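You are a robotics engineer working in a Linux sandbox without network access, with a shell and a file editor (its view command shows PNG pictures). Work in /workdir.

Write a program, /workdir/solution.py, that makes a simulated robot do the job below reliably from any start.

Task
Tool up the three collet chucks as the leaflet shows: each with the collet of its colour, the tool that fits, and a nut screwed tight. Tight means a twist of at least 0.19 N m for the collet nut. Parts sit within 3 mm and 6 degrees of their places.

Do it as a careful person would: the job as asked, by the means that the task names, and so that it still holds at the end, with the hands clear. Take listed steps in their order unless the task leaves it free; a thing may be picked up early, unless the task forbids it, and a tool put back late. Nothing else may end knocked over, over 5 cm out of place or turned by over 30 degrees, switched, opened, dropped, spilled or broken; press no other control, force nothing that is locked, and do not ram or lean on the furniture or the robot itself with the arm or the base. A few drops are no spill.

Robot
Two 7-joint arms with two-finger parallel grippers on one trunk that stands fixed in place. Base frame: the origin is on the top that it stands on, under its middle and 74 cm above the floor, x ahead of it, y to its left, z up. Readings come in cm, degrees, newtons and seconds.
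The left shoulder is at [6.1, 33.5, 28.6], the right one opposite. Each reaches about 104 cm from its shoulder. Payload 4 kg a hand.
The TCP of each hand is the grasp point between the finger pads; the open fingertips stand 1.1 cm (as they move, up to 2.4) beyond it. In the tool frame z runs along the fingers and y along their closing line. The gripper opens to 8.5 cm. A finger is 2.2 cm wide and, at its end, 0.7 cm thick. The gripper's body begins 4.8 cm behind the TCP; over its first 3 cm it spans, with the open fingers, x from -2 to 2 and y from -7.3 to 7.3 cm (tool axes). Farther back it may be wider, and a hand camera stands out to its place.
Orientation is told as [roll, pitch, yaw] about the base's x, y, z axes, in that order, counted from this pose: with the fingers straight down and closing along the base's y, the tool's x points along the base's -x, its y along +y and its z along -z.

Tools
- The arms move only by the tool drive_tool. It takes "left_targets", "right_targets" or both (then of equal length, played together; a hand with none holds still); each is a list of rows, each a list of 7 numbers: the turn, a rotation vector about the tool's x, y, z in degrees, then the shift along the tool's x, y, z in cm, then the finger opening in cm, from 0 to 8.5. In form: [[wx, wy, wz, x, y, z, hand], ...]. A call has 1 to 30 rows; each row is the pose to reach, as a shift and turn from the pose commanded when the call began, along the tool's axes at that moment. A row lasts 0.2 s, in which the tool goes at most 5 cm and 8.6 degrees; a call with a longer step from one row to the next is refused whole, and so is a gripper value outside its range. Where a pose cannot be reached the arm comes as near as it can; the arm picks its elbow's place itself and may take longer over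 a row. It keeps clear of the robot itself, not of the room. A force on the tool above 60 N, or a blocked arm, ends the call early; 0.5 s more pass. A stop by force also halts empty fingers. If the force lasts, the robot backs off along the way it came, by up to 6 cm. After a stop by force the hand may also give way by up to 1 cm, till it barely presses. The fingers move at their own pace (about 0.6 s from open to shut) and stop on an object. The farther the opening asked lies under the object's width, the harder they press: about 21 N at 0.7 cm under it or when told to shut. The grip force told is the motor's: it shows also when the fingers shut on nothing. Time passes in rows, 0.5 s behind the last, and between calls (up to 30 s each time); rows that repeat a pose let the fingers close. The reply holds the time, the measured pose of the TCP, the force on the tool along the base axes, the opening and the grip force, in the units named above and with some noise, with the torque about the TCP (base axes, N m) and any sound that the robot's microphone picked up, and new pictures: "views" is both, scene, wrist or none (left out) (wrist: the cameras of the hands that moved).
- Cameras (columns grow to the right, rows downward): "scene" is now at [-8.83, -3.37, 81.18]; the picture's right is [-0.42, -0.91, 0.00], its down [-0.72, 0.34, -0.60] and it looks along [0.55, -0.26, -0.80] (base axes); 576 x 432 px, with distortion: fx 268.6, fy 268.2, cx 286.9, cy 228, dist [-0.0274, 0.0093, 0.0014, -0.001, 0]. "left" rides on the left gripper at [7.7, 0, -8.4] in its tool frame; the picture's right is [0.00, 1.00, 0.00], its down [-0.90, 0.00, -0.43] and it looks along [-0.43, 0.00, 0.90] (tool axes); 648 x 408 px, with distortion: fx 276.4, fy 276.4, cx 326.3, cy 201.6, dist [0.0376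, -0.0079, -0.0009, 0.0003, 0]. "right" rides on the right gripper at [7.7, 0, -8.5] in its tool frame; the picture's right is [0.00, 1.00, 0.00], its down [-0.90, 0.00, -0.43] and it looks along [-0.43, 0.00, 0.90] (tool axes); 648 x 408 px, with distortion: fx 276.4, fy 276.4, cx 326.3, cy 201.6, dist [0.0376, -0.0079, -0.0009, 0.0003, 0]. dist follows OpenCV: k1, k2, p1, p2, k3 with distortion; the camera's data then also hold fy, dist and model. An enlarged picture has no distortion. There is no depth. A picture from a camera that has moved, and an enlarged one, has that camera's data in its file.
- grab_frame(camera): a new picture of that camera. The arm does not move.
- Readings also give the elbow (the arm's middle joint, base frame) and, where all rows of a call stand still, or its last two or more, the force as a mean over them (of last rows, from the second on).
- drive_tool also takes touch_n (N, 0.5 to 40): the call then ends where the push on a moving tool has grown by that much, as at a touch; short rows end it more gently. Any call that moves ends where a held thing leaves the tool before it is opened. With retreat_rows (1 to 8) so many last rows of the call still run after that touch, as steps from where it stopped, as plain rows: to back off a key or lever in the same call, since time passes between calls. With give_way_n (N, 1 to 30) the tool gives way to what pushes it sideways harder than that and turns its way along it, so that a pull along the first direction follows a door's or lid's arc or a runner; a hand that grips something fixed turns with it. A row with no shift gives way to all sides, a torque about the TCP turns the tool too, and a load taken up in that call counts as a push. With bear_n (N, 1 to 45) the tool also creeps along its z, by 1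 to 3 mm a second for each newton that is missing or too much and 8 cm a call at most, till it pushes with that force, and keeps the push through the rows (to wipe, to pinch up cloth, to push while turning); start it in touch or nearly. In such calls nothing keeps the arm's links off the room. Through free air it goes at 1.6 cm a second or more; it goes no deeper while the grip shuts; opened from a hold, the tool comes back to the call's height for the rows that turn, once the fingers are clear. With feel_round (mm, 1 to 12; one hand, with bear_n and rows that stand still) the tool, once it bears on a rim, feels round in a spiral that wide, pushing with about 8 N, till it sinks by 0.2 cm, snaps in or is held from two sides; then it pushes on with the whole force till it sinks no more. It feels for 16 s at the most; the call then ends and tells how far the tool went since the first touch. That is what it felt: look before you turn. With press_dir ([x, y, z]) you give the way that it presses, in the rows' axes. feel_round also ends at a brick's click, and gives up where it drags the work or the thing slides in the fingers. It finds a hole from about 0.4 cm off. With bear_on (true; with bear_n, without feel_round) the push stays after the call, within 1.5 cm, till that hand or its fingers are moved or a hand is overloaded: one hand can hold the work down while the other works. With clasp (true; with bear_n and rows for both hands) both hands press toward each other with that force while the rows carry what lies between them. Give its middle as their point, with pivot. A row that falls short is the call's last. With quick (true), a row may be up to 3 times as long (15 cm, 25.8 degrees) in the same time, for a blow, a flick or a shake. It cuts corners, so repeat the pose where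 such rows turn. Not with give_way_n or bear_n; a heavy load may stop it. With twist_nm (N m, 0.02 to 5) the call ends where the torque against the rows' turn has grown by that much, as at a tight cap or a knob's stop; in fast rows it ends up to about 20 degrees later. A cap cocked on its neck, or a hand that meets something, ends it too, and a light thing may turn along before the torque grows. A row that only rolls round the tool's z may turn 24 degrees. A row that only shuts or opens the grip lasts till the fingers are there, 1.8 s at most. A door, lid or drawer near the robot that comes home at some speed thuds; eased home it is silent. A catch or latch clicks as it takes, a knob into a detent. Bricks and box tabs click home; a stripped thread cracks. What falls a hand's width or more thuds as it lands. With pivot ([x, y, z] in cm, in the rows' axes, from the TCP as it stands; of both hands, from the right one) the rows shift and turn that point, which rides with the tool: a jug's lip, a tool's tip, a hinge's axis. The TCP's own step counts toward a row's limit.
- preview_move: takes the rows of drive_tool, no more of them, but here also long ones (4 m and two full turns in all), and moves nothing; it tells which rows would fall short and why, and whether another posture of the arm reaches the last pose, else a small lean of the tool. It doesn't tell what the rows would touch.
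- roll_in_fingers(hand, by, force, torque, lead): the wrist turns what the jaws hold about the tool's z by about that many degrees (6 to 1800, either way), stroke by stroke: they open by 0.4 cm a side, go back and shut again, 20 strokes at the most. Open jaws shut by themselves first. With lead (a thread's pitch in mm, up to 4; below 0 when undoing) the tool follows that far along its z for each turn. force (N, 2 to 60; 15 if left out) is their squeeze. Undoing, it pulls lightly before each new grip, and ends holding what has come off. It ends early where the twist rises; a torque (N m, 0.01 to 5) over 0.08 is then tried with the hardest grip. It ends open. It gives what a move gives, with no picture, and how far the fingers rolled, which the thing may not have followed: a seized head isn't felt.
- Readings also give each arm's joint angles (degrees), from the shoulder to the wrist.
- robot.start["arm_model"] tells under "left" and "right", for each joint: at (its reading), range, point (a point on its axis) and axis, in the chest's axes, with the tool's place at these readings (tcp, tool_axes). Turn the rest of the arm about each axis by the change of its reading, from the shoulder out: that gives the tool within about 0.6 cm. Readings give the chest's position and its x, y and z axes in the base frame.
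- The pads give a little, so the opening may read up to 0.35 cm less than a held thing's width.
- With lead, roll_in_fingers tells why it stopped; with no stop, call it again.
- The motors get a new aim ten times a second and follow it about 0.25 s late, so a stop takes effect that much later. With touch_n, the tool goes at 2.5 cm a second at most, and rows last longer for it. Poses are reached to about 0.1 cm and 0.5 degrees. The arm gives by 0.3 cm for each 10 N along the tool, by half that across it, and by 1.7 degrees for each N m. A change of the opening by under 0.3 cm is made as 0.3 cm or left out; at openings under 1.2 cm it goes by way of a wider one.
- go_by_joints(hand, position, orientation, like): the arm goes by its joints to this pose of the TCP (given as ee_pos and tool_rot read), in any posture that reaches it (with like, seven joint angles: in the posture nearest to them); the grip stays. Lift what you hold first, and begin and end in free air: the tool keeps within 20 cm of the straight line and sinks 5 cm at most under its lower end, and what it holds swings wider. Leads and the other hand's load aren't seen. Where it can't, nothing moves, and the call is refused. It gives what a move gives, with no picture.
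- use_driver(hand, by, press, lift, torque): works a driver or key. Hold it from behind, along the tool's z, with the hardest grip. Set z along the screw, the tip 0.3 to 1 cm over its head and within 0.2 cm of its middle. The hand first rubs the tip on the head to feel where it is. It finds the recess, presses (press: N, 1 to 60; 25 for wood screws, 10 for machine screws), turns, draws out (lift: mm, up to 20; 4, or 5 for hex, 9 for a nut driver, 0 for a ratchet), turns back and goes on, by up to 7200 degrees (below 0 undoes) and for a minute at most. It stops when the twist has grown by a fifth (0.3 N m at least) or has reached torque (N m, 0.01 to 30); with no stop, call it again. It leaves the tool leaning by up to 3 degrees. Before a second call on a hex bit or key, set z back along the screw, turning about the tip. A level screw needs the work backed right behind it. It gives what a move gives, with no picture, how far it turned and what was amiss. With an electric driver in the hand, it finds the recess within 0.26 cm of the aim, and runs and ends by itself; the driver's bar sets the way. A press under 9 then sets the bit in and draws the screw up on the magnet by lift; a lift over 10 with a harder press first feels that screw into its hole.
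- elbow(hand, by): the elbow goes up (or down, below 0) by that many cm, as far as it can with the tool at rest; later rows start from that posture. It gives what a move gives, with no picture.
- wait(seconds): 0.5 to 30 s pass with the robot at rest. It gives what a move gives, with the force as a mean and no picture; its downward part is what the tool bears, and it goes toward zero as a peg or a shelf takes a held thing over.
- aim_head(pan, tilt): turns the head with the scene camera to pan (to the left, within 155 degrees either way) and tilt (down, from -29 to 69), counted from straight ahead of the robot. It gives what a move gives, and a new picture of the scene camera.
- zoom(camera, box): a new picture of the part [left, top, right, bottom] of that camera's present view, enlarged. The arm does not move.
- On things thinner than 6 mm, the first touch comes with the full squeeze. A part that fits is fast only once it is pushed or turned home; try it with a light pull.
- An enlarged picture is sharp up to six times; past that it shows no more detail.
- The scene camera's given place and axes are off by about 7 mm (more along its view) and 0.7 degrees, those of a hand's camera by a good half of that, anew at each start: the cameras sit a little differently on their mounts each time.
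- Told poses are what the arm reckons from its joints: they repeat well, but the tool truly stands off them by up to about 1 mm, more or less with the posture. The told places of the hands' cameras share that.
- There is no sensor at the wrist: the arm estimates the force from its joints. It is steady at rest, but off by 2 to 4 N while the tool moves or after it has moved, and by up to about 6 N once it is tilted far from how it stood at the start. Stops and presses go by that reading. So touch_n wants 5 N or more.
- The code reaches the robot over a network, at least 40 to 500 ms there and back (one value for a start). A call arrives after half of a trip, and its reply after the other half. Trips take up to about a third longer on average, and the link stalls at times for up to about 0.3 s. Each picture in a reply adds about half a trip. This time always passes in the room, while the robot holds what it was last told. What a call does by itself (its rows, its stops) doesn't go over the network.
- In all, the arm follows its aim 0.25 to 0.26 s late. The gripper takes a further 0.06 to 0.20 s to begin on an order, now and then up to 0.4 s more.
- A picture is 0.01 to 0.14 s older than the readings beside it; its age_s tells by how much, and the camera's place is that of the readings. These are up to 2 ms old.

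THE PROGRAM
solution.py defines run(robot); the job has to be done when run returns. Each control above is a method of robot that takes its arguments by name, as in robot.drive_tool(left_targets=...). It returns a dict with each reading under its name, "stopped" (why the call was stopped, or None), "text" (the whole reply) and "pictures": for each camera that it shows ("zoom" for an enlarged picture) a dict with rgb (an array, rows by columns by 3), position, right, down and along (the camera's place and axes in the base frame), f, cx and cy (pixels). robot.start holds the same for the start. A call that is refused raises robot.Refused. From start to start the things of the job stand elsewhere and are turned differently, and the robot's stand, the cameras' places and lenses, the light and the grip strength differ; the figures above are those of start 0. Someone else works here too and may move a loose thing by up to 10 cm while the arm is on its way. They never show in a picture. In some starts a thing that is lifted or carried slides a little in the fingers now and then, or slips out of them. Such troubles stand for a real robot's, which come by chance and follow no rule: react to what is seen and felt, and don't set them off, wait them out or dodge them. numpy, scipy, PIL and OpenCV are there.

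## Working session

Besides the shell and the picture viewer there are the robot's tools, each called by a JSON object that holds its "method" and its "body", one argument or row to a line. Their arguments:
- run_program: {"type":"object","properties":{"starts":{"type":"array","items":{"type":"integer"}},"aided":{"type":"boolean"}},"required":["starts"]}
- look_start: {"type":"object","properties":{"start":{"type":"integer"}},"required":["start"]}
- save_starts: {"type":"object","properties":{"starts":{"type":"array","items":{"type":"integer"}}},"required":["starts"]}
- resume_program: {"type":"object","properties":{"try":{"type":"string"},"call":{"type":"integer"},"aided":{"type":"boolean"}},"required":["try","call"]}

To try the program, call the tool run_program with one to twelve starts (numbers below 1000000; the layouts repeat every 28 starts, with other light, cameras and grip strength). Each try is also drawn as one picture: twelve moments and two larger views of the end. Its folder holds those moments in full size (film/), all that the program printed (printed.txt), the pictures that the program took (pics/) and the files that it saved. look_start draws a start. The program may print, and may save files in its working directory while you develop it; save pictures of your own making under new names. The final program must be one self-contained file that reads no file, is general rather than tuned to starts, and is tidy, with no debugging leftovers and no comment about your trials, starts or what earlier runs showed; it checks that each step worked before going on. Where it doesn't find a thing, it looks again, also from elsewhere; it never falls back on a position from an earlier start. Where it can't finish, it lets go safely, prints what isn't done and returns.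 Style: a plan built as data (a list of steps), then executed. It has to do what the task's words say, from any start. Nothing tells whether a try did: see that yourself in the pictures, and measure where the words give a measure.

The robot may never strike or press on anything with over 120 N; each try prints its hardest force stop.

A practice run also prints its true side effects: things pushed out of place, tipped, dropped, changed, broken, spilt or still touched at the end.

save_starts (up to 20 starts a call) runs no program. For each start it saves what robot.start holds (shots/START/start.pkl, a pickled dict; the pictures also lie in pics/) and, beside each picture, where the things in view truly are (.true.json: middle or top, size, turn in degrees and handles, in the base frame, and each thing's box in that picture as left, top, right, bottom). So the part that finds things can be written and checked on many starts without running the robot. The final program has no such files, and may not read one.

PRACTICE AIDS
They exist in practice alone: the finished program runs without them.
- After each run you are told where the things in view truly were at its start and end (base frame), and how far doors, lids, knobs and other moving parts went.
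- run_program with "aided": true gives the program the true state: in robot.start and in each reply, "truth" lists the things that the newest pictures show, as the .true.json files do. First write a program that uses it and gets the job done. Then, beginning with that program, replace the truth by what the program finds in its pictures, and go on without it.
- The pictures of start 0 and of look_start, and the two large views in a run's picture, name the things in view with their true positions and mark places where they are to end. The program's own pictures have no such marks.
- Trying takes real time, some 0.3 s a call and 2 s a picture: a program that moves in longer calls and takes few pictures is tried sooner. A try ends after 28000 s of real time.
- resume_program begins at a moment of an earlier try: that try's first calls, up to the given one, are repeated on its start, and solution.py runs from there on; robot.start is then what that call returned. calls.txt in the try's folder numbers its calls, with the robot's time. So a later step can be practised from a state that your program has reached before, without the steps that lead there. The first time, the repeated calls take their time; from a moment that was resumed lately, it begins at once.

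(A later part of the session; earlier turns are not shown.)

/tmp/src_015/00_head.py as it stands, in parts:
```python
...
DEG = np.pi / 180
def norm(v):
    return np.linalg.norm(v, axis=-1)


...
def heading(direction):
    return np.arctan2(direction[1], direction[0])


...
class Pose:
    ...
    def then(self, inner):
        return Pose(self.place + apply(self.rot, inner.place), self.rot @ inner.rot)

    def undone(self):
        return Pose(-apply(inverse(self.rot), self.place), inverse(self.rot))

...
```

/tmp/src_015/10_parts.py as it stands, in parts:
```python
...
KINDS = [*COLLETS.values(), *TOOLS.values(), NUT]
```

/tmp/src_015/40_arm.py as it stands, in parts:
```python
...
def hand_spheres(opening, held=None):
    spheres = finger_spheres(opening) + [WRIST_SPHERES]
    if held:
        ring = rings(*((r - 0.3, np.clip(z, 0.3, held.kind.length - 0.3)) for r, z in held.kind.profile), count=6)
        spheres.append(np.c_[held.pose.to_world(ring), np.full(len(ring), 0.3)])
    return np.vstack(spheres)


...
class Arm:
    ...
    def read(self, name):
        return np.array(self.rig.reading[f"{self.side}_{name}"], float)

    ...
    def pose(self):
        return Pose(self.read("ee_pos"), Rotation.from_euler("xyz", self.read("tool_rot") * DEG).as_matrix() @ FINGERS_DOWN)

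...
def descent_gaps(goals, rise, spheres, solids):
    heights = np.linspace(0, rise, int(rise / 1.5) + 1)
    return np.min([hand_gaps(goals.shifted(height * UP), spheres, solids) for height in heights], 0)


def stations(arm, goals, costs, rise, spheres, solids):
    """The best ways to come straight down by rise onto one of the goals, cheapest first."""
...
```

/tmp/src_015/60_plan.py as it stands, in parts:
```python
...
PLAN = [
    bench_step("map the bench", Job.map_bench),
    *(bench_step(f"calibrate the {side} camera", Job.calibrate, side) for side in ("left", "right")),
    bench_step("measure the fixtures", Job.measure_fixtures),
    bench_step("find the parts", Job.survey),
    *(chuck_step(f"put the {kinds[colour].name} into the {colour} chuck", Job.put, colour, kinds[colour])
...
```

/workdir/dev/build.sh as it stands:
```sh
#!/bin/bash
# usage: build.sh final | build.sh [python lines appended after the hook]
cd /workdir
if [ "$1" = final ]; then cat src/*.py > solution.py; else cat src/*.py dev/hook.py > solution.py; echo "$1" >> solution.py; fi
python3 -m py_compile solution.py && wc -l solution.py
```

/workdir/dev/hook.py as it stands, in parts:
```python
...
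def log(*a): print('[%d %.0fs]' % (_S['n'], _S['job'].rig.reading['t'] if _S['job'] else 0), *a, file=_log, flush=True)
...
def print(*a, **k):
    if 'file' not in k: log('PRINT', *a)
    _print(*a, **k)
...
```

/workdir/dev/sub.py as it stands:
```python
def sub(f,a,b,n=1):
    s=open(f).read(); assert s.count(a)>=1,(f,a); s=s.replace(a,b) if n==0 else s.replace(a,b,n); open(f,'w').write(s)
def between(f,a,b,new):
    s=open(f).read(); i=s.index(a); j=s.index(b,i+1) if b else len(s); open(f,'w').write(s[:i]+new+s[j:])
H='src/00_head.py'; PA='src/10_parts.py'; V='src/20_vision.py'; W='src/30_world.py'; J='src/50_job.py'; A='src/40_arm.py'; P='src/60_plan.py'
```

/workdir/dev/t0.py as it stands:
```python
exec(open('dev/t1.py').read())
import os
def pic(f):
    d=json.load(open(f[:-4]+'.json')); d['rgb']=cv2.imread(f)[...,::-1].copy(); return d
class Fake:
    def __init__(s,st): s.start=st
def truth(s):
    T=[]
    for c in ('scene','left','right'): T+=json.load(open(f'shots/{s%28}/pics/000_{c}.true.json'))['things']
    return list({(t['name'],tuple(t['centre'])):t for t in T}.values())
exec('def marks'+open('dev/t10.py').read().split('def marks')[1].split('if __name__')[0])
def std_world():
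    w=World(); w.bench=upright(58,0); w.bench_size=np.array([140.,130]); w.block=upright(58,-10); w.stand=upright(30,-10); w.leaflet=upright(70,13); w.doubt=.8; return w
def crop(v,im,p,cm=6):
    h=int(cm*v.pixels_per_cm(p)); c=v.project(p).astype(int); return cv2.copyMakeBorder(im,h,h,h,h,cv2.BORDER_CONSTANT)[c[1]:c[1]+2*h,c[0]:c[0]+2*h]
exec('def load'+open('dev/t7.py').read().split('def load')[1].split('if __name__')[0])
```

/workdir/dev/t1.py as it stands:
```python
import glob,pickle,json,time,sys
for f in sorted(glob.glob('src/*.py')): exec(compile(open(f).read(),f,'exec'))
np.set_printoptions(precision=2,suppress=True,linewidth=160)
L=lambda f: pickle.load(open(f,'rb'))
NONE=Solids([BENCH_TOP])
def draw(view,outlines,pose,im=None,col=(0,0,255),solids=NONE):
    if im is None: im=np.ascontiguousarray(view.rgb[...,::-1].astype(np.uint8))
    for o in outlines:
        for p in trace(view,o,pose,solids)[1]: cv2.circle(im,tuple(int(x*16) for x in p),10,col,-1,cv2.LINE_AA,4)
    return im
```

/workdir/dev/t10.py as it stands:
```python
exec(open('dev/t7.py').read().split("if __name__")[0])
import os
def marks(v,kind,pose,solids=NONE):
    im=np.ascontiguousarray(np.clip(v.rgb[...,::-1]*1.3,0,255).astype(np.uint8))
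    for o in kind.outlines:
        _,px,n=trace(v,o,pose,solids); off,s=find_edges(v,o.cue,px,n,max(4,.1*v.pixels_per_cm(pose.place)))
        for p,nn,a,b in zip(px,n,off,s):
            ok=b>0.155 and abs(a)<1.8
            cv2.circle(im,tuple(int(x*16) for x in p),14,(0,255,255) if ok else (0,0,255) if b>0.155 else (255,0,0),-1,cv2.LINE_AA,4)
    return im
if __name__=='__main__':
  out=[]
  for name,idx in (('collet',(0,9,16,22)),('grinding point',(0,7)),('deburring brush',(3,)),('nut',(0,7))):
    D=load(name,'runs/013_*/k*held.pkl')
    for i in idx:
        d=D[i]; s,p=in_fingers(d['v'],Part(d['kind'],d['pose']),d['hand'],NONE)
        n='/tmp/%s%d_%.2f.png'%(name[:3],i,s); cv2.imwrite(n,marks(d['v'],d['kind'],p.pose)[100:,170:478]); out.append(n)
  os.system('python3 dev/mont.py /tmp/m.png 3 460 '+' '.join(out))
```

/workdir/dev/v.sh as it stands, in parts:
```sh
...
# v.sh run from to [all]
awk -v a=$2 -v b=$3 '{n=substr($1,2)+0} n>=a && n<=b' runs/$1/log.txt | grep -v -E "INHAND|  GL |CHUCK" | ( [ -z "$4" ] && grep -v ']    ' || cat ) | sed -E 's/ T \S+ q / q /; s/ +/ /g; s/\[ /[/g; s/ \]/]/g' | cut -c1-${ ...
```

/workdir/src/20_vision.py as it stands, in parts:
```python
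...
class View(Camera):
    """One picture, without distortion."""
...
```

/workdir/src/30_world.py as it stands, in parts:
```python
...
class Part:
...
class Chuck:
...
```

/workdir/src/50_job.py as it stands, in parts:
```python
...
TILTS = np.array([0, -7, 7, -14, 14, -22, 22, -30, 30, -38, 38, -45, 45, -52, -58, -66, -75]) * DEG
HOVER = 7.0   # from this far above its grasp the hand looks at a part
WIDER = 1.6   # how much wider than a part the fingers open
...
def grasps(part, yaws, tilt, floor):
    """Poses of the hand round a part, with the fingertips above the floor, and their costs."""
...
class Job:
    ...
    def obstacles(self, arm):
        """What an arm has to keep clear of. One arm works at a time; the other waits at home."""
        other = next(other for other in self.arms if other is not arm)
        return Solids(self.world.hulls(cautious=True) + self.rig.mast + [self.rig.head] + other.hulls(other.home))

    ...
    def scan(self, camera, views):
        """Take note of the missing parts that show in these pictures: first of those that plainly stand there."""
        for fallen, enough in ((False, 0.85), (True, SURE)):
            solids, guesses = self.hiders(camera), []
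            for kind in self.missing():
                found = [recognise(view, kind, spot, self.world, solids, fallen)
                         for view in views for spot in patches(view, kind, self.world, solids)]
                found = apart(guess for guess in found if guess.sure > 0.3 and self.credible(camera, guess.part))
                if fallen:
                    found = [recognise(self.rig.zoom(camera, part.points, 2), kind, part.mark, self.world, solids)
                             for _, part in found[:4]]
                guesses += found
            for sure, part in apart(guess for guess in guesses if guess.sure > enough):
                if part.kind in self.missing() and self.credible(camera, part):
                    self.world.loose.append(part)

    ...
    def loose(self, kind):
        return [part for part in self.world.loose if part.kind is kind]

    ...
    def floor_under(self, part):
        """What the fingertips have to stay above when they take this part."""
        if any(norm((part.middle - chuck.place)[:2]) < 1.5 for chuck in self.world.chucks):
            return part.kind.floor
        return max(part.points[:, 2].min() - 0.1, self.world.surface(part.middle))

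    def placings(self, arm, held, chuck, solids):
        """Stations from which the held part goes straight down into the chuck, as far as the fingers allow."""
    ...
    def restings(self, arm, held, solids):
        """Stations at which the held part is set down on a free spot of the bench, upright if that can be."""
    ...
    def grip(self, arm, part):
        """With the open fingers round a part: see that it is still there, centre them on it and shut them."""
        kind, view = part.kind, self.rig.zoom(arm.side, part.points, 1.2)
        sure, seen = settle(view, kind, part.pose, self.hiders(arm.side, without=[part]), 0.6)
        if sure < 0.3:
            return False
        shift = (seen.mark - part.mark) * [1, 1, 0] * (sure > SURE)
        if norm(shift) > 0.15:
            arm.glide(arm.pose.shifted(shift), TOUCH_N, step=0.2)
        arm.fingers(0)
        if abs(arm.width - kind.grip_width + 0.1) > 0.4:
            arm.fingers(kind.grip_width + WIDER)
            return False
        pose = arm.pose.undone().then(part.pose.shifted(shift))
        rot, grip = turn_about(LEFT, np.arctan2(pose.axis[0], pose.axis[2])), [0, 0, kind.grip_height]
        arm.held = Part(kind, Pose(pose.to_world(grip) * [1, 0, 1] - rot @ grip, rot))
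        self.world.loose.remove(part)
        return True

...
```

View /tmp/m.png

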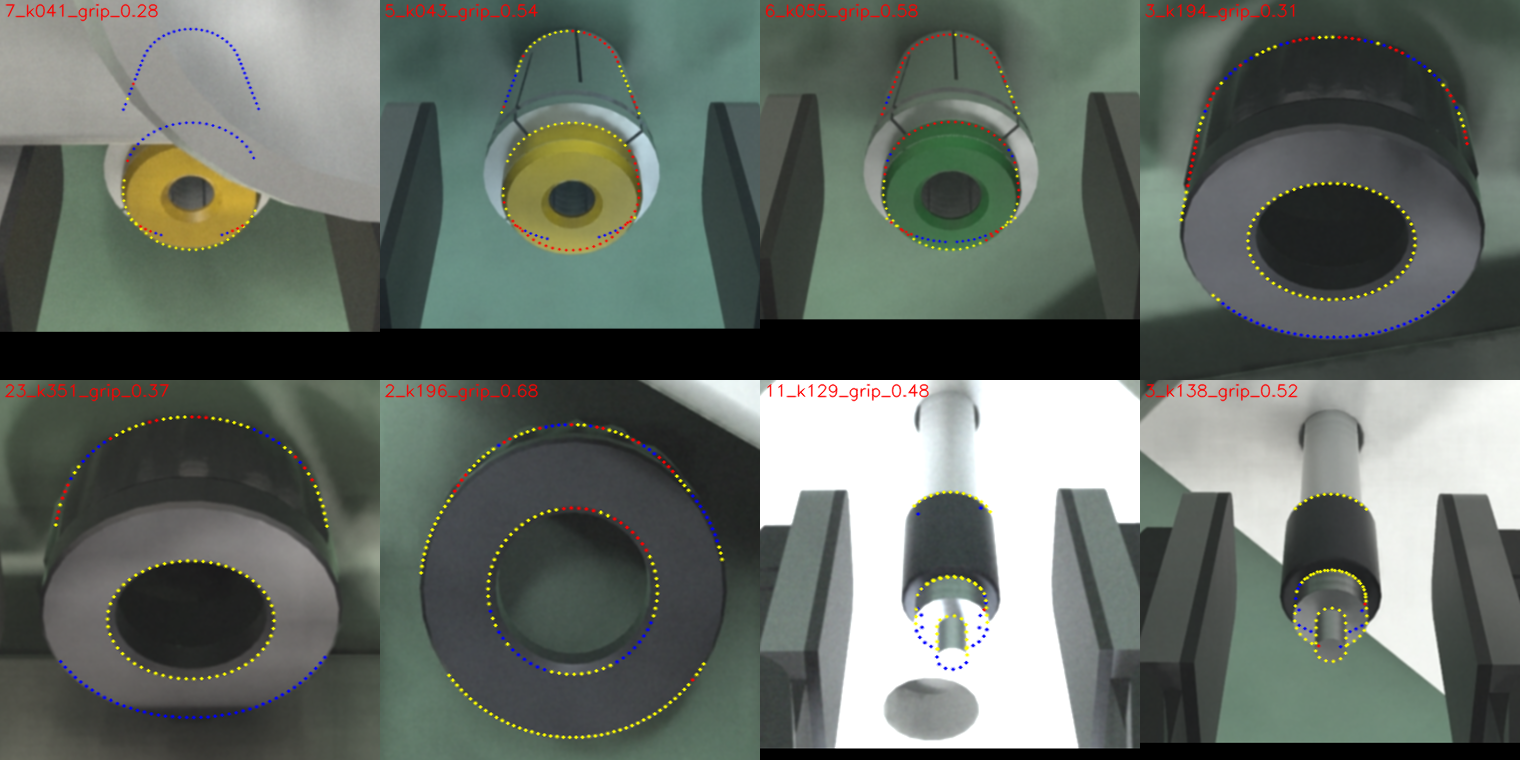

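```bash
cd /workdir && python3 - <<'EOF'
exec(open('dev/sub.py').read())
sub(J,"        if sure < 0.3:\n            return False","        if sure < 0.2:\n            return False")
EOF
dev/build.sh "DROP=0.75; DROP2=0.15; CAP=1100"
```

```text
1893 solution.py
```

{"method": "run_program", "body": {
  "starts": [14,16,17,18,19,21],
  "aided": true
}}

```text
start 14: the program ran to its end; ended at 952 s after 376 calls; force stops 0; side effects: none; picture: runs/016_start14/film.png
truly, at the start (base frame, cm): yellow collet middle [25.2, -25.8, 1.7], turned -164.0 degrees; grinding point middle [30.0, -7.0, 3.9], turned 0.0 degrees; green collet middle [34.0, -23.7, 1.7], turned 101.0 degrees; deburring brush middle [35.5, -7.0, 3.9], turned 0.0 degrees; red collet middle [52.5, -1.7, 1.7], turned 142.0 degrees; edge finder middle [24.5, -7.0, 3.9], turned 0.0 degrees; collet nut middle [88.0, -11.2, 1.0], turned 105.0 degrees; collet nut middle [81.8, 0.2, 1.0], turned 42.0 degrees; collet nut middle [68.4, -23.6, 1.0], turned -45.0 degrees; leaflet middle [61.0, 23.1, 13.3], turned -20.0 degrees
truly, at the end (base frame, cm): yellow collet middle [36.6, -24.5, 1.1], turned 162.0 degrees; grinding point middle [30.0, -7.0, 3.9], turned 0.0 degrees; green collet middle [58.1, -10.0, 8.9], turned 88.0 degrees; deburring brush middle [58.1, -10.0, 10.1], turned -14.0 degrees; red collet middle [67.5, -10.0, 8.9], turned 80.0 degrees; edge finder middle [67.5, -10.0, 10.1], turned -19.0 degrees; collet nut middle [72.4, -25.3, 2.0], turned -5.0 degrees; collet nut middle [58.0, -10.0, 9.6], turned 41.0 degrees; collet nut middle [67.5, -10.0, 9.6], turned -35.0 degrees
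put the yellow collet into the yellow chuck: the yellow collet slipped out of the fingers
put the yellow collet into the yellow chuck: the yellow collet is out of reach
put the yellow collet into the yellow chuck: the yellow collet is out of reach
put the yellow collet into the yellow chuck: the yellow collet is out of reach
put the yellow collet into the yellow chuck: the yellow collet is out of reach
put the green collet into the green chuck: the green collet slipped out of the fingers
put the green collet into the green chuck: the green collet does not go into the green chuck
emptying the left hand: the green collet slipped out of the fingers
put the red collet into the red chuck: the red collet slipped out of the fingers
put the edge finder into the red chuck: the edge finder slipped out of the fingers
set a nut on the green chuck: the nut slipped out of the fingers
set a nut on the red chuck: the nut slipped out of the fingers
Not done: put the yellow collet into the yellow chuck; put the grinding point into the yellow chuck; set a nut on the yellow chuck; screw the nut of the yellow chuck tight

start 16: the program ran to its end; ended at 2082 s after 1071 calls; force stops 0; side effects: none; picture: runs/016_start16/film.png
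truly, at the start (base frame, cm): yellow collet middle [26.9, 4.5, 1.7], turned -147.0 degrees; grinding point middle [20.0, -7.0, 3.9], turned 0.0 degrees; green collet middle [15.7, -21.2, 1.7], turned -21.0 degrees; deburring brush middle [25.5, -7.0, 3.9], turned 0.0 degrees; red collet middle [25.4, -24.4, 1.7], turned -11.0 degrees; edge finder middle [14.5, -7.0, 3.9], turned 0.0 degrees; collet nut middle [85.2, -10.8, 1.0], turned 138.0 degrees; collet nut middle [70.6, -14.4, 1.0], turned -51.0 degrees; collet nut middle [44.9, -22.2, 1.0], turned 113.0 degrees; leaflet middle [44.9, 24.7, 13.3], turned 13.0 degrees
truly, at the end (base frame, cm): yellow collet middle [38.5, -10.0, 8.9], turned 172.0 degrees; grinding point middle [18.0, 7.0, 0.8], turned 99.0 degrees; green collet middle [48.0, -10.0, 8.9], turned 23.0 degrees; deburring brush middle [29.3, -6.0, 0.7], turned 36.0 degrees; red collet middle [20.7, -26.1, 1.7], turned -136.0 degrees; edge finder middle [14.5, -7.0, 3.9], turned 0.0 degrees; collet nut middle [85.2, -10.8, 1.0], turned 138.0 degrees; collet nut middle [70.6, -14.4, 1.0], turned -51.0 degrees; collet nut middle [44.9, -22.2, 1.0], turned 113.0 degrees
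put the yellow collet into the yellow chuck: the yellow collet slipped out of the fingers
put the green collet into the green chuck: the green collet slipped out of the fingers
put the red collet into the red chuck: the red collet slipped out of the fingers
put the red collet into the red chuck: no red collet was found
put the red collet into the red chuck: no red collet was found
put the red collet into the red chuck: no red collet was found
put the red collet into the red chuck: no red collet was found
put the grinding point into the yellow chuck: the grinding point slipped out of the fingers
put the grinding point into the yellow chuck: the grinding point is out of reach
put the grinding point into the yellow chuck: the grinding point is out of reach
put the grinding point into the yellow chuck: the grinding point is out of reach
put the grinding point into the yellow chuck: the grinding point is out of reach
put the deburring brush into the green chuck: the deburring brush slipped out of the fingers
put the deburring brush into the green chuck: the deburring brush is out of reach
put the deburring brush into the green chuck: the deburring brush is out of reach
put the deburring brush into the green chuck: no deburring brush was found
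put the deburring brush into the green chuck: the deburring brush is out of reach
Not done: put the red collet into the red chuck; put the grinding point into the yellow chuck; put the deburring brush into the green chuck; put the edge finder into the red chuck; set a nut on the yellow chuck; screw the nut of the yellow chuck tight; set a nut on the green chuck; screw the nut of the green chuck tight; set a nut on the red chuck; screw the nut of the red chuck tight

start 17: the program ran to its end; ended at 1139 s after 417 calls; force stops 0; side effects: none; picture: runs/016_start17/film.png
truly, at the start (base frame, cm): yellow collet middle [19.2, -20.0, 1.7], turned 9.0 degrees; grinding point middle [30.0, -7.0, 3.9], turned 0.0 degrees; green collet middle [26.6, 5.1, 1.7], turned -135.0 degrees; deburring brush middle [35.5, -7.0, 3.9], turned 0.0 degrees; red collet middle [46.8, -0.3, 1.7], turned 100.0 degrees; edge finder middle [24.5, -7.0, 3.9], turned 0.0 degrees; collet nut middle [62.5, 5.4, 1.0], turned 12.0 degrees; collet nut middle [91.1, -7.6, 1.0], turned 18.0 degrees; collet nut middle [74.8, -19.7, 1.0], turned -38.0 degrees; leaflet middle [61.5, 24.4, 13.3], turned 12.0 degrees
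truly, at the end (base frame, cm): yellow collet middle [48.5, -10.0, 8.9], turned 48.0 degrees; grinding point middle [48.5, -10.0, 10.1], turned -15.0 degrees; green collet middle [58.0, -10.0, 8.9], turned 174.0 degrees; deburring brush middle [58.0, -10.0, 10.1], turned 61.0 degrees; red collet middle [67.5, -10.0, 8.9], turned 39.0 degrees; edge finder middle [67.6, -10.0, 10.1], turned -25.0 degrees; collet nut middle [48.5, -10.0, 9.6], turned 18.0 degrees; collet nut middle [58.0, -10.0, 9.6], turned 35.0 degrees; collet nut middle [67.5, -10.0, 9.6], turned 179.0 degrees
put the red collet into the red chuck: the red collet slipped out of the fingers
put the deburring brush into the green chuck: the deburring brush slipped out of the fingers
put the deburring brush into the green chuck: the deburring brush is not seated in the green chuck
put the edge finder into the red chuck: the edge finder slipped out of the fingers
set a nut on the green chuck: the nut slipped out of the fingers
set a nut on the red chuck: the nut slipped out of the fingers
set a nut on the red chuck: the nut has to be set down and taken in another way
All three chucks are tooled up.

start 18: the program ran to its end; ended at 1114 s after 567 calls; force stops 0; side effects: none; picture: runs/016_start18/film.png
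truly, at the start (base frame, cm): yellow collet middle [55.0, 1.8, 1.7], turned -162.0 degrees; grinding point middle [30.0, -7.0, 3.9], turned 0.0 degrees; green collet middle [30.5, 6.3, 1.7], turned 22.0 degrees; deburring brush middle [35.5, -7.0, 3.9], turned 0.0 degrees; red collet middle [21.5, -26.3, 1.7], turned -161.0 degrees; edge finder middle [24.5, -7.0, 3.9], turned 0.0 degrees; collet nut middle [71.7, -26.2, 1.0], turned -159.0 degrees; collet nut middle [77.7, 1.8, 1.0], turned -162.0 degrees; collet nut middle [88.7, -4.0, 1.0], turned -167.0 degrees; leaflet middle [56.6, 25.9, 13.3], turned 5.0 degrees
truly, at the end (base frame, cm): yellow collet middle [48.5, -10.1, 8.9], turned 159.0 degrees; grinding point middle [48.5, -10.1, 10.1], turned -74.0 degrees; green collet middle [53.7, -7.0, 6.1], turned -51.0 degrees; deburring brush middle [35.8, -6.6, 3.9], turned 9.0 degrees; red collet middle [25.2, -27.5, 1.7], turned -24.0 degrees; edge finder middle [24.5, -7.0, 3.9], turned 0.0 degrees; collet nut middle [70.9, -22.5, 1.0], turned 158.0 degrees; collet nut middle [48.5, -10.0, 9.6], turned -162.0 degrees; collet nut middle [88.7, -4.0, 1.0], turned -167.0 degrees
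put the green collet into the green chuck: the green collet slipped out of the fingers
put the green collet into the green chuck: the green collet is out of reach
put the green collet into the green chuck: the green collet is out of reach
put the green collet into the green chuck: the green collet is out of reach
put the green collet into the green chuck: the green collet is out of reach
put the red collet into the red chuck: the red collet slipped out of the fingers
put the red collet into the red chuck: no red collet was found
put the red collet into the red chuck: no red collet was found
put the red collet into the red chuck: no red collet was found
put the red collet into the red chuck: no red collet was found
put the grinding point into the yellow chuck: the grinding point slipped out of the fingers
set a nut on the yellow chuck: the nut slipped out of the fingers
Not done: put the green collet into the green chuck; put the red collet into the red chuck; put the deburring brush into the green chuck; put the edge finder into the red chuck; set a nut on the green chuck; screw the nut of the green chuck tight; set a nut on the red chuck; screw the nut of the red chuck tight

start 19: the program ran to its end; ended at 1254 s after 446 calls; force stops 0; side effects: none; picture: runs/016_start19/film.png
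truly, at the start (base frame, cm): yellow collet middle [55.0, -0.1, 1.7], turned -97.0 degrees; grinding point middle [20.0, -7.0, 3.9], turned 0.0 degrees; green collet middle [42.3, 5.4, 1.7], turned -160.0 degrees; deburring brush middle [25.5, -7.0, 3.9], turned 0.0 degrees; red collet middle [32.1, -25.3, 1.7], turned -67.0 degrees; edge finder middle [14.5, -7.0, 3.9], turned 0.0 degrees; collet nut middle [90.4, -16.7, 1.0], turned 102.0 degrees; collet nut middle [74.3, -19.2, 1.0], turned -148.0 degrees; collet nut middle [52.0, 6.4, 1.0], turned -35.0 degrees; leaflet middle [45.9, 25.1, 13.3], turned -8.0 degrees
truly, at the end (base frame, cm): yellow collet middle [38.5, -10.0, 8.9], turned -83.0 degrees; grinding point middle [38.5, -9.9, 10.1], turned 15.0 degrees; green collet middle [48.0, -10.1, 8.9], turned 130.0 degrees; deburring brush middle [48.0, -10.0, 10.1], turned -32.0 degrees; red collet middle [57.5, -10.1, 8.9], turned 48.0 degrees; edge finder middle [57.5, -10.1, 10.1], turned 135.0 degrees; collet nut middle [57.5, -10.0, 9.6], turned 130.0 degrees; collet nut middle [48.0, -10.0, 9.6], turned 48.0 degrees; collet nut middle [38.5, -10.0, 9.6], turned 2.0 degrees
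put the yellow collet into the yellow chuck: the yellow collet slipped out of the fingers
put the green collet into the green chuck: the green collet slipped out of the fingers
put the red collet into the red chuck: the red collet slipped out of the fingers
put the deburring brush into the green chuck: the deburring brush slipped out of the fingers
put the edge finder into the red chuck: the edge finder slipped out of the fingers
set a nut on the yellow chuck: the nut slipped out of the fingers
set a nut on the green chuck: the nut slipped out of the fingers
set a nut on the green chuck: the nut has to be set down and taken in another way
set a nut on the red chuck: the nut slipped out of the fingers
set a nut on the red chuck: the nut has to be set down and taken in another way
All three chucks are tooled up.

start 21: the program ran to its end; ended at 1215 s after 505 calls; force stops 0; side effects: none; picture: runs/016_start21/film.png
truly, at the start (base frame, cm): yellow collet middle [38.0, 3.3, 1.7], turned 49.0 degrees; grinding point middle [30.0, -7.0, 3.9], turned 0.0 degrees; green collet middle [52.7, 1.7, 1.7], turned 82.0 degrees; deburring brush middle [35.5, -7.0, 3.9], turned 0.0 degrees; red collet middle [19.5, -24.9, 1.7], turned 115.0 degrees; edge finder middle [24.5, -7.0, 3.9], turned 0.0 degrees; collet nut middle [79.2, -0.3, 1.0], turned -60.0 degrees; collet nut middle [69.4, -20.3, 1.0], turned 119.0 degrees; collet nut middle [78.2, -22.4, 1.0], turned -31.0 degrees; leaflet middle [66.6, 22.8, 13.3], turned 18.0 degrees
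truly, at the end (base frame, cm): yellow collet middle [48.5, -10.0, 8.9], turned 67.0 degrees; grinding point middle [27.9, -5.8, 2.4], turned 128.0 degrees; green collet middle [58.0, -10.0, 8.9], turned 4.0 degrees; deburring brush middle [58.0, -10.0, 10.1], turned 49.0 degrees; red collet middle [67.5, -10.0, 8.9], turned 99.0 degrees; edge finder middle [67.5, -10.0, 10.1], turned -11.0 degrees; collet nut middle [81.2, -2.7, 1.0], turned -54.0 degrees; collet nut middle [58.0, -10.0, 9.6], turned -148.0 degrees; collet nut middle [67.5, -10.0, 9.6], turned -22.0 degrees
put the yellow collet into the yellow chuck: the yellow collet slipped out of the fingers
put the green collet into the green chuck: the green collet slipped out of the fingers
put the red collet into the red chuck: the red collet slipped out of the fingers
put the grinding point into the yellow chuck: the grinding point slipped out of the fingers
put the grinding point into the yellow chuck: the grinding point is out of reach
put the grinding point into the yellow chuck: the grinding point is out of reach
put the grinding point into the yellow chuck: the grinding point is out of reach
put the grinding point into the yellow chuck: the grinding point is out of reach
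put the deburring brush into the green chuck: the deburring brush slipped out of the fingers
put the deburring brush into the green chuck: the deburring brush is not seated in the green chuck
put the edge finder into the red chuck: the edge finder slipped out of the fingers
set a nut on the green chuck: the nut slipped out of the fingers
set a nut on the red chuck: the nut slipped out of the fingers
Not done: put the grinding point into the yellow chuck; set a nut on the yellow chuck; screw the nut of the yellow chuck tight
```

```bash
cd /workdir; cat >> dev/t0.py <<'EOF'
KN={k.name:k for k in KINDS}
_Pp=lambda p: p and Pose(*p)
_Qq=lambda q: q and Part(KN[q[0]],Pose(*q[1]))
def restore(job,st):
    w,g=job.world,job.rig
    for n,p in st['poses'].items(): setattr(w,n,_Pp(p))
    w.bench_size,w.doubt=st['size'],st['doubt']; w.chucks=[Chuck(c,p,[_Qq(q) for q in ps]) for c,p,ps in st['chucks']]
    w.loose=[_Qq(q) for q in st['loose']]; job.disproved=[_Qq(q) for q in st['disproved']]; job.last_seen=st['last_seen']
    g.reading=st['read']; g.mast,g.head,g.mount_errors=st['mast'],st['head'],st['errs']; g.wide['scene']=dict(g.wide['scene'],**st['scene'])
    for a,h,p,o in zip(job.arms,st['held'],st['parked'],st['opening']): a.held,a.parked,a.opening=_Qq(h),p,o
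    return job
_starts={}
def case(f):
    d=L(f); s=int(f.split('start')[1].split('/')[0])%28
    if s not in _starts: _starts[s]=L(f'shots/{s}/start.pkl')
    d['job']=restore(Job(Fake(_starts[s])),d['state']); return d
def tru(d,kind,near=None):
    m=[t for t in (d['now'] if any(t['name'].endswith(kind.name) for t in d['now']) else d['truth']) if t['name'].endswith(kind.name)]
    return min(m,key=lambda t:norm(np.array(t['centre'])-near)) if m and near is not None else m[0] if m else None
EOF
cat > dev/ev.sh <<'EOF'
#!/bin/bash
# ev.sh run : the events after each drop
grep -E "FORCED|PRINT|SCAN|LOOK|GRIP|PLAN|REFUSED" runs/$1/log.txt | sed -E "s/\['[^']*', '/['/; s/ +/ /g; s/\[ /[/g; s/ \]/]/g; s/ cpu \S+//; s/(put the|set a) [a-z ]*: //; s/ [0-9]+s\]/]/; s/ sure / s/" | awk -v a=${2:-0} -v b=${3:-9999} '{n=substr($1,2)+0} n>=a && n<=b' | cut -c1-${W:-130}
EOF
chmod +x dev/ev.sh; for r in 14 16 18 21; do echo == $r; dev/ev.sh 016_start$r | grep -B1 "out of reach" | grep SCAN | awk '!s[$4$5$6$7]++' | head -8; done
```

```text
== 14
[61] SCAN scene ['yellow collet [36.59 -24.65 1.14] sl82.4 ERR [0.09 -0.25 0.04] tilt 83'] missing []
[76] SCAN right ['yellow collet [36.65 -24.41 1.19] sl84.2 ERR [0.15 -0.01 0.09] tilt 83'] missing []
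[79] SCAN right ['yellow collet [36.6 -24.4 1.06] sl79.3 ERR [0.1 0. -0.04] tilt 83'] missing []
[82] SCAN right ['yellow collet [36.58 -24.27 1.22] sl84.4 ERR [0.08 0.13 0.12] tilt 83'] missing []
== 16
[518] SCAN scene ['grinding point [22.86 -6.04 2.45] sl85.5 ERR [0.06 -0.24 -0.15] tilt 91'] missing ['red collet']
[533] SCAN left ['grinding point [23.01 -5.68 2.6] sl88.2 ERR [0.21 0.12 -0.] tilt 91'] missing ['red collet']
[538] SCAN left ['grinding point [22.95 -5.5 2.34] sl82.7 ERR [0.15 0.3 -0.26] tilt 91'] missing ['red collet']
[543] SCAN left ['grinding point [22.94 -5.52 2.41] sl84.3 ERR [0.14 0.28 -0.19] tilt 91'] missing ['red collet']
[841] SCAN right ['deburring brush [29.62 -6.32 0.63] sl85.2 ERR [0.32 -0.32 -0.07] tilt 86'] missing ['red collet']
[931] SCAN right ['deburring brush [29.6 -6.31 0.62] sl84.7 ERR [0.3 -0.31 -0.08] tilt 86'] missing ['red collet']
[1070] SCAN right ['deburring brush [29.61 -6.34 0.61] sl84.6 ERR [0.31 -0.34 -0.09] tilt 86'] missing ['red collet']
== 18
[78] SCAN right ['green collet [53.72 -7.02 6.16] sl82.8 ERR [0.02 -0.02 0.06] tilt 83'] missing []
[94] SCAN right ['green collet [53.74 -7.01 6.17] sl82.7 ERR [0.04 -0.01 0.07] tilt 83'] missing []
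[97] SCAN right ['green collet [53.71 -6.99 6.15] sl83.1 ERR [0.01 0.01 0.05] tilt 83'] missing []
[100] SCAN right ['green collet [53.7 -6.99 6.15] sl83.0 ERR [-0. 0.01 0.05] tilt 83'] missing []
== 21
[228] SCAN scene ['grinding point [27.9 -5.88 2.33] sl82.1 ERR [0. -0.08 -0.07] tilt 82'] missing []
[257] SCAN right ['grinding point [28.02 -5.88 2.41] sl83.9 ERR [0.12 -0.08 0.01] tilt 82'] missing []
[262] SCAN left ['grinding point [27.84 -5.84 2.39] sl83.0 ERR [-0.06 -0.04 -0.01] tilt 82'] missing []
[265] SCAN left ['grinding point [27.84 -5.8 2.37] sl82.7 ERR [-0.06 -0. -0.03] tilt 82'] missing []
```

```bash
cd /workdir && ls runs/016_start14/c0[4-8]* | xargs -n1 basename | tr '\n' ' '; cat > dev/t20.py <<'EOF'
exec(open('dev/t0.py').read())
def replay(f):
    d=case(f); j=d['job']; pics=iter(d['pics'])
    def call(control,**k):
        kk,p=next(pics); return {'pictures':{'zoom':p,k['camera']:p}}
    j.rig.call=call; return d,j
def scanned(f):
    d,j=replay(f); cam=d['args'][0][1]; n=len(j.world.loose)
    j.scan(cam,[View(p,j.rig.mount_errors[cam]) for p in d['args'][1][1]]); return d,j,j.world.loose[n:]
if __name__=='__main__':
    d,j,new=scanned(sys.argv[1]); part=new[0]; print(part.kind.name,part.middle,part.pose.axis)
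    for tilt in TILTS:
      for arm in j.arms:
        for yaws in heading(part.pose.axis)+np.array([[0],[np.pi]]):
            goals,costs=grasps(part,yaws,tilt,j.floor_under(part)); S=j.obstacles(arm); sp=hand_spheres(part.kind.grip_width+WIDER)
            g=descent_gaps(goals,HOVER,sp,S)[0]; t=stations(arm,goals,costs,HOVER,sp,S)
            if arm is j.arms[0] or t:
                held=Part(part.kind,goals[0].undone().then(part.pose))
                print('%4.0f'%(tilt/DEG),arm.side[0],'%4.0f'%(yaws[0]/DEG),'cost %.1f gap %.2f #%d'%(costs[0],g.min(),g.argmin()),len(t),t and (len(j.placings(arm,held,j.world.chucks[0],S)),len(j.restings(arm,held,S))),end=' | ')
      print()
EOF
python3 dev/t20.py runs/016_start14/c075_scan.pkl
```

```text
c040_look_again.pkl c043_grip.pkl c048_inspect.pkl c049_inspect.pkl c050_inspect.pkl c060_scan.pkl c061_inspect.pkl c062_inspect.pkl c063_inspect.pkl c073_scan.pkl c075_scan.pkl c078_scan.pkl c081_scan.pkl c084_look_again.pkl c087_grip.pkl yellow collet [ 36.65 -24.41   1.19] [0.3  0.95 0.1 ]
   0 r   72 cost 0.0 gap -0.97 #11 0 [] |    0 r  252 cost 0.0 gap -0.97 #11 0 [] | 
  -7 r   72 cost 0.0 gap -0.93 #11 0 [] |   -7 r  252 cost 0.0 gap -1.02 #11 0 [] | 
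   7 r   72 cost 0.0 gap -1.02 #11 0 [] |    7 r  252 cost 0.0 gap -0.93 #11 0 [] | 
 -14 r   72 cost 0.2 gap -0.93 #11 0 [] |  -14 r  252 cost 0.2 gap -1.21 #11 0 [] | 
  14 r   72 cost 0.2 gap -1.21 #11 0 [] |   14 r  252 cost 0.2 gap -0.93 #11 0 [] | 
 -22 r   72 cost 0.7 gap -0.92 #11 0 [] |  -22 r  252 cost 0.7 gap -1.30 #11 0 [] | 
  22 r   72 cost 0.7 gap -1.30 #11 0 [] |   22 r  252 cost 0.7 gap -0.92 #11 0 [] | 
 -30 r   72 cost 1.2 gap -1.08 #11 0 [] |  -30 r  252 cost 1.2 gap -1.38 #11 0 [] | 
  30 r   72 cost 1.2 gap -1.38 #11 0 [] |   30 r  252 cost 1.2 gap -1.08 #11 0 [] | 
 -38 r   72 cost 1.7 gap -1.20 #11 0 [] |  -38 r  252 cost 1.7 gap -1.48 #11 0 [] | 
  38 r   72 cost 1.7 gap -1.48 #11 0 [] |   38 r  252 cost 1.7 gap -1.20 #11 0 [] | 
 -45 r   72 cost 2.2 gap -1.28 #11 0 [] |  -45 r  252 cost 2.2 gap -1.58 #11 0 [] | 
  45 r   72 cost 2.2 gap -1.58 #11 0 [] |   45 r  252 cost 2.2 gap -1.28 #11 0 [] | 
 -52 r   72 cost 2.6 gap -1.35 #11 0 [] |  -52 r  252 cost 2.6 gap -1.58 #11 0 [] | 
 -58 r   72 cost 3.0 gap -1.46 #11 0 [] |  -58 r  252 cost 3.0 gap -1.56 #11 0 [] | 
 -66 r   72 cost 3.6 gap -1.82 #4 0 [] |  -66 r  252 cost 3.6 gap -1.54 #11 0 [] | 
 -75 r   72 cost 4.2 gap -3.35 #4 0 [] |  -75 r  252 cost 4.2 gap -2.24 #0 0 [] | 
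```

```bash
cd /workdir && dev/ev.sh 016_start16 | grep -A3 "FORCED DROP red" | head -4; dev/ev.sh 016_start18 | grep -A3 "FORCED DROP red" | head -4; dev/ev.sh 016_start14 80 190 | grep -v PLAN | sed -n '5,14p'; dev/ev.sh 016_start17 | grep -B4 -A3 "not seated"; dev/ev.sh 016_start21 | grep -B4 -A3 "not seated"
```

```text
[132] FORCED DROP red collet
[135] PRINT the red collet slipped out of the fingers
[146] SCAN scene ['edge finder [14.54 -7.16 3.9] sl0.0 ERR [0.04 -0.16 0.] tilt 0'] missing ['red collet']
[149] SCAN right ['edge finder [14.54 -7.16 3.9] sl0.0 ERR [0.04 -0.16 0.] tilt 0'] missing ['red collet']
[119] FORCED DROP red collet
[122] PRINT the red collet slipped out of the fingers
[136] SCAN scene ['nut [88.31 -3.93 1.] sl0.0 ERR [-0.39 0.07 0.] tilt 0'] missing ['green collet', 'red collet']
[138] SCAN right ['nut [88.31 -3.93 1.] sl0.0 ERR [-0.39 0.07 0.] tilt 0'] missing ['green collet', 'red collet']
[90] FORCED DROP green collet
[93] PRINT the green collet slipped out of the fingers
[108] SCAN scene ['green collet [45.96 -24.11 1.15] sl82.9 ERR [0.06 -0.21 0.05] tilt 83'] missing ['yellow collet']
[112] LOOK True green collet [46.02 -23.92 1.31] sl85.4 ERR [0.12 -0.02 0.21] tilt 83 s0.71
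[116] GRIP True green collet [46.02 -23.92 1.31] sl85.4 ERR [0.02 -0.02 0.21] tilt 82 s0.73 [2.34 0. 3.02]
[137] PRINT the green collet does not go into the green chuck
[139] PRINT emptying the left hand: the green collet slipped out of the fingers
[152] SCAN scene ['green collet [28.34 -20.5 1.7] sl0.0 ERR [0.24 -0.4 0.] tilt 0'] missing ['yellow collet']
[156] LOOK True green collet [28.11 -20.16 1.7] sl0.0 ERR [0.01 -0.06 0.] tilt 0 s0.98
[160] GRIP True green collet [28.11 -20.16 1.7] sl0.0 ERR [0.01 -0.06 0.] tilt 0 s0.84 [-0.05 0. 4.22]
[144] SCAN scene ['deburring brush [34.14 -8.2 2.4] sl84.8 ERR [-0.06 0.2 -0.1] tilt 86'] missing []
[144] PLAN deburring brush [34.14 -8.2 2.4] sl84.8 ERR [-0.06 0.2 -0.1] tilt 86 right cost 4.0 tilt 7
[148] LOOK True deburring brush [34.23 -8.22 2.36] sl84.9 ERR [0.03 0.18 -0.14] tilt 86 s0.67
[152] GRIP True deburring brush [34.23 -8.22 2.36] sl84.9 ERR [-0.07 0.08 -0.14] tilt 86 s0.51 [5.14 0. 3.23]
[199] PRINT the deburring brush is not seated in the green chuck
[209] SCAN scene ['deburring brush [61.18 -18.48 0.79] sl90.3 ERR [-0.02 -0.08 0.09] tilt 86'] missing []
[209] PLAN deburring brush [61.18 -18.48 0.79] sl90.3 ERR [-0.02 -0.08 0.09] tilt 86 right cost 5.4 tilt 14
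[211] LOOK True deburring brush [61.18 -18.44 0.63] sl85.9 ERR [-0.02 -0.04 -0.07] tilt 86 s1.01
[303] PLAN deburring brush [38.8 -5.75 0.71] sl87.0 ERR [-0.1 -0.05 -1.29] tilt 112 right cost 4.9 tilt 7
[306] LOOK True deburring brush [38.49 -5.77 0.71] sl86.8 ERR [-0.41 -0.07 -1.29] tilt 112 s0.80
[311] GRIP True deburring brush [38.49 -5.77 0.71] sl86.8 ERR [-0.41 -0.07 -1.29] tilt 112 s0.61 [-5.16 0. 2.89]
[312] REFUSED go_by_joints was refused: it found no way there; nothing moved {'hand': 'right', 'position': array([58., -12., 30.])
[324] PRINT the deburring brush is not seated in the green chuck
[340] SCAN scene ['deburring brush [50.29 -18.87 0.65] sl86.3 ERR [-0.01 0.03 -0.05] tilt 86'] missing []
[340] PLAN deburring brush [50.29 -18.87 0.65] sl86.3 ERR [-0.01 0.03 -0.05] tilt 86 right cost 4.1 tilt 7
[343] LOOK True deburring brush [50.29 -18.82 0.67] sl86.1 ERR [-0.01 0.08 -0.03] tilt 86 s1.03
```

```bash
cd /workdir; ls; wc -l src/*; ls dev runs | head -80
```

```text
__pycache__
dev
pics
runs
shots
solution.py
src
start0
  171 src/00_head.py
   95 src/10_parts.py
  250 src/20_vision.py
  237 src/30_world.py
  369 src/40_arm.py
  575 src/50_job.py
   46 src/60_plan.py
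 1743 total
dev:
build.sh
c1.py
e1.py
e2.py
e3.py
e4.py
e5.py
err0.npy
ev.sh
find.py
hook.py
k0.py
kin0.py
lib0.py
mont.py
r1.py
r2.py
rect.py
sl.py
sub.py
t0.py
t1.py
t10.py
t11.py
t12.py
t13.py
t14.py
t15.py
t16.py
t17.py
t18.py
t19.py
t2.py
t20.py
t3.py
t4.py
t5.py
t6.py
t7.py
t8.py
t9.py
v.sh

runs:
002_start1
004_start15
005_start0
006_start0
007_start0
008_start0
009_start0
010_start0
011_start1
011_start11
011_start12
011_start13
011_start15
011_start2
011_start20
011_start23
011_start25
011_start6
011_start7
011_start9
012_start0
012_start20
013_start0
013_start13
013_start20
014_start1
014_start13
014_start15
014_start20
014_start25
014_start9
015_start10
015_start11
015_start12
015_start15
```

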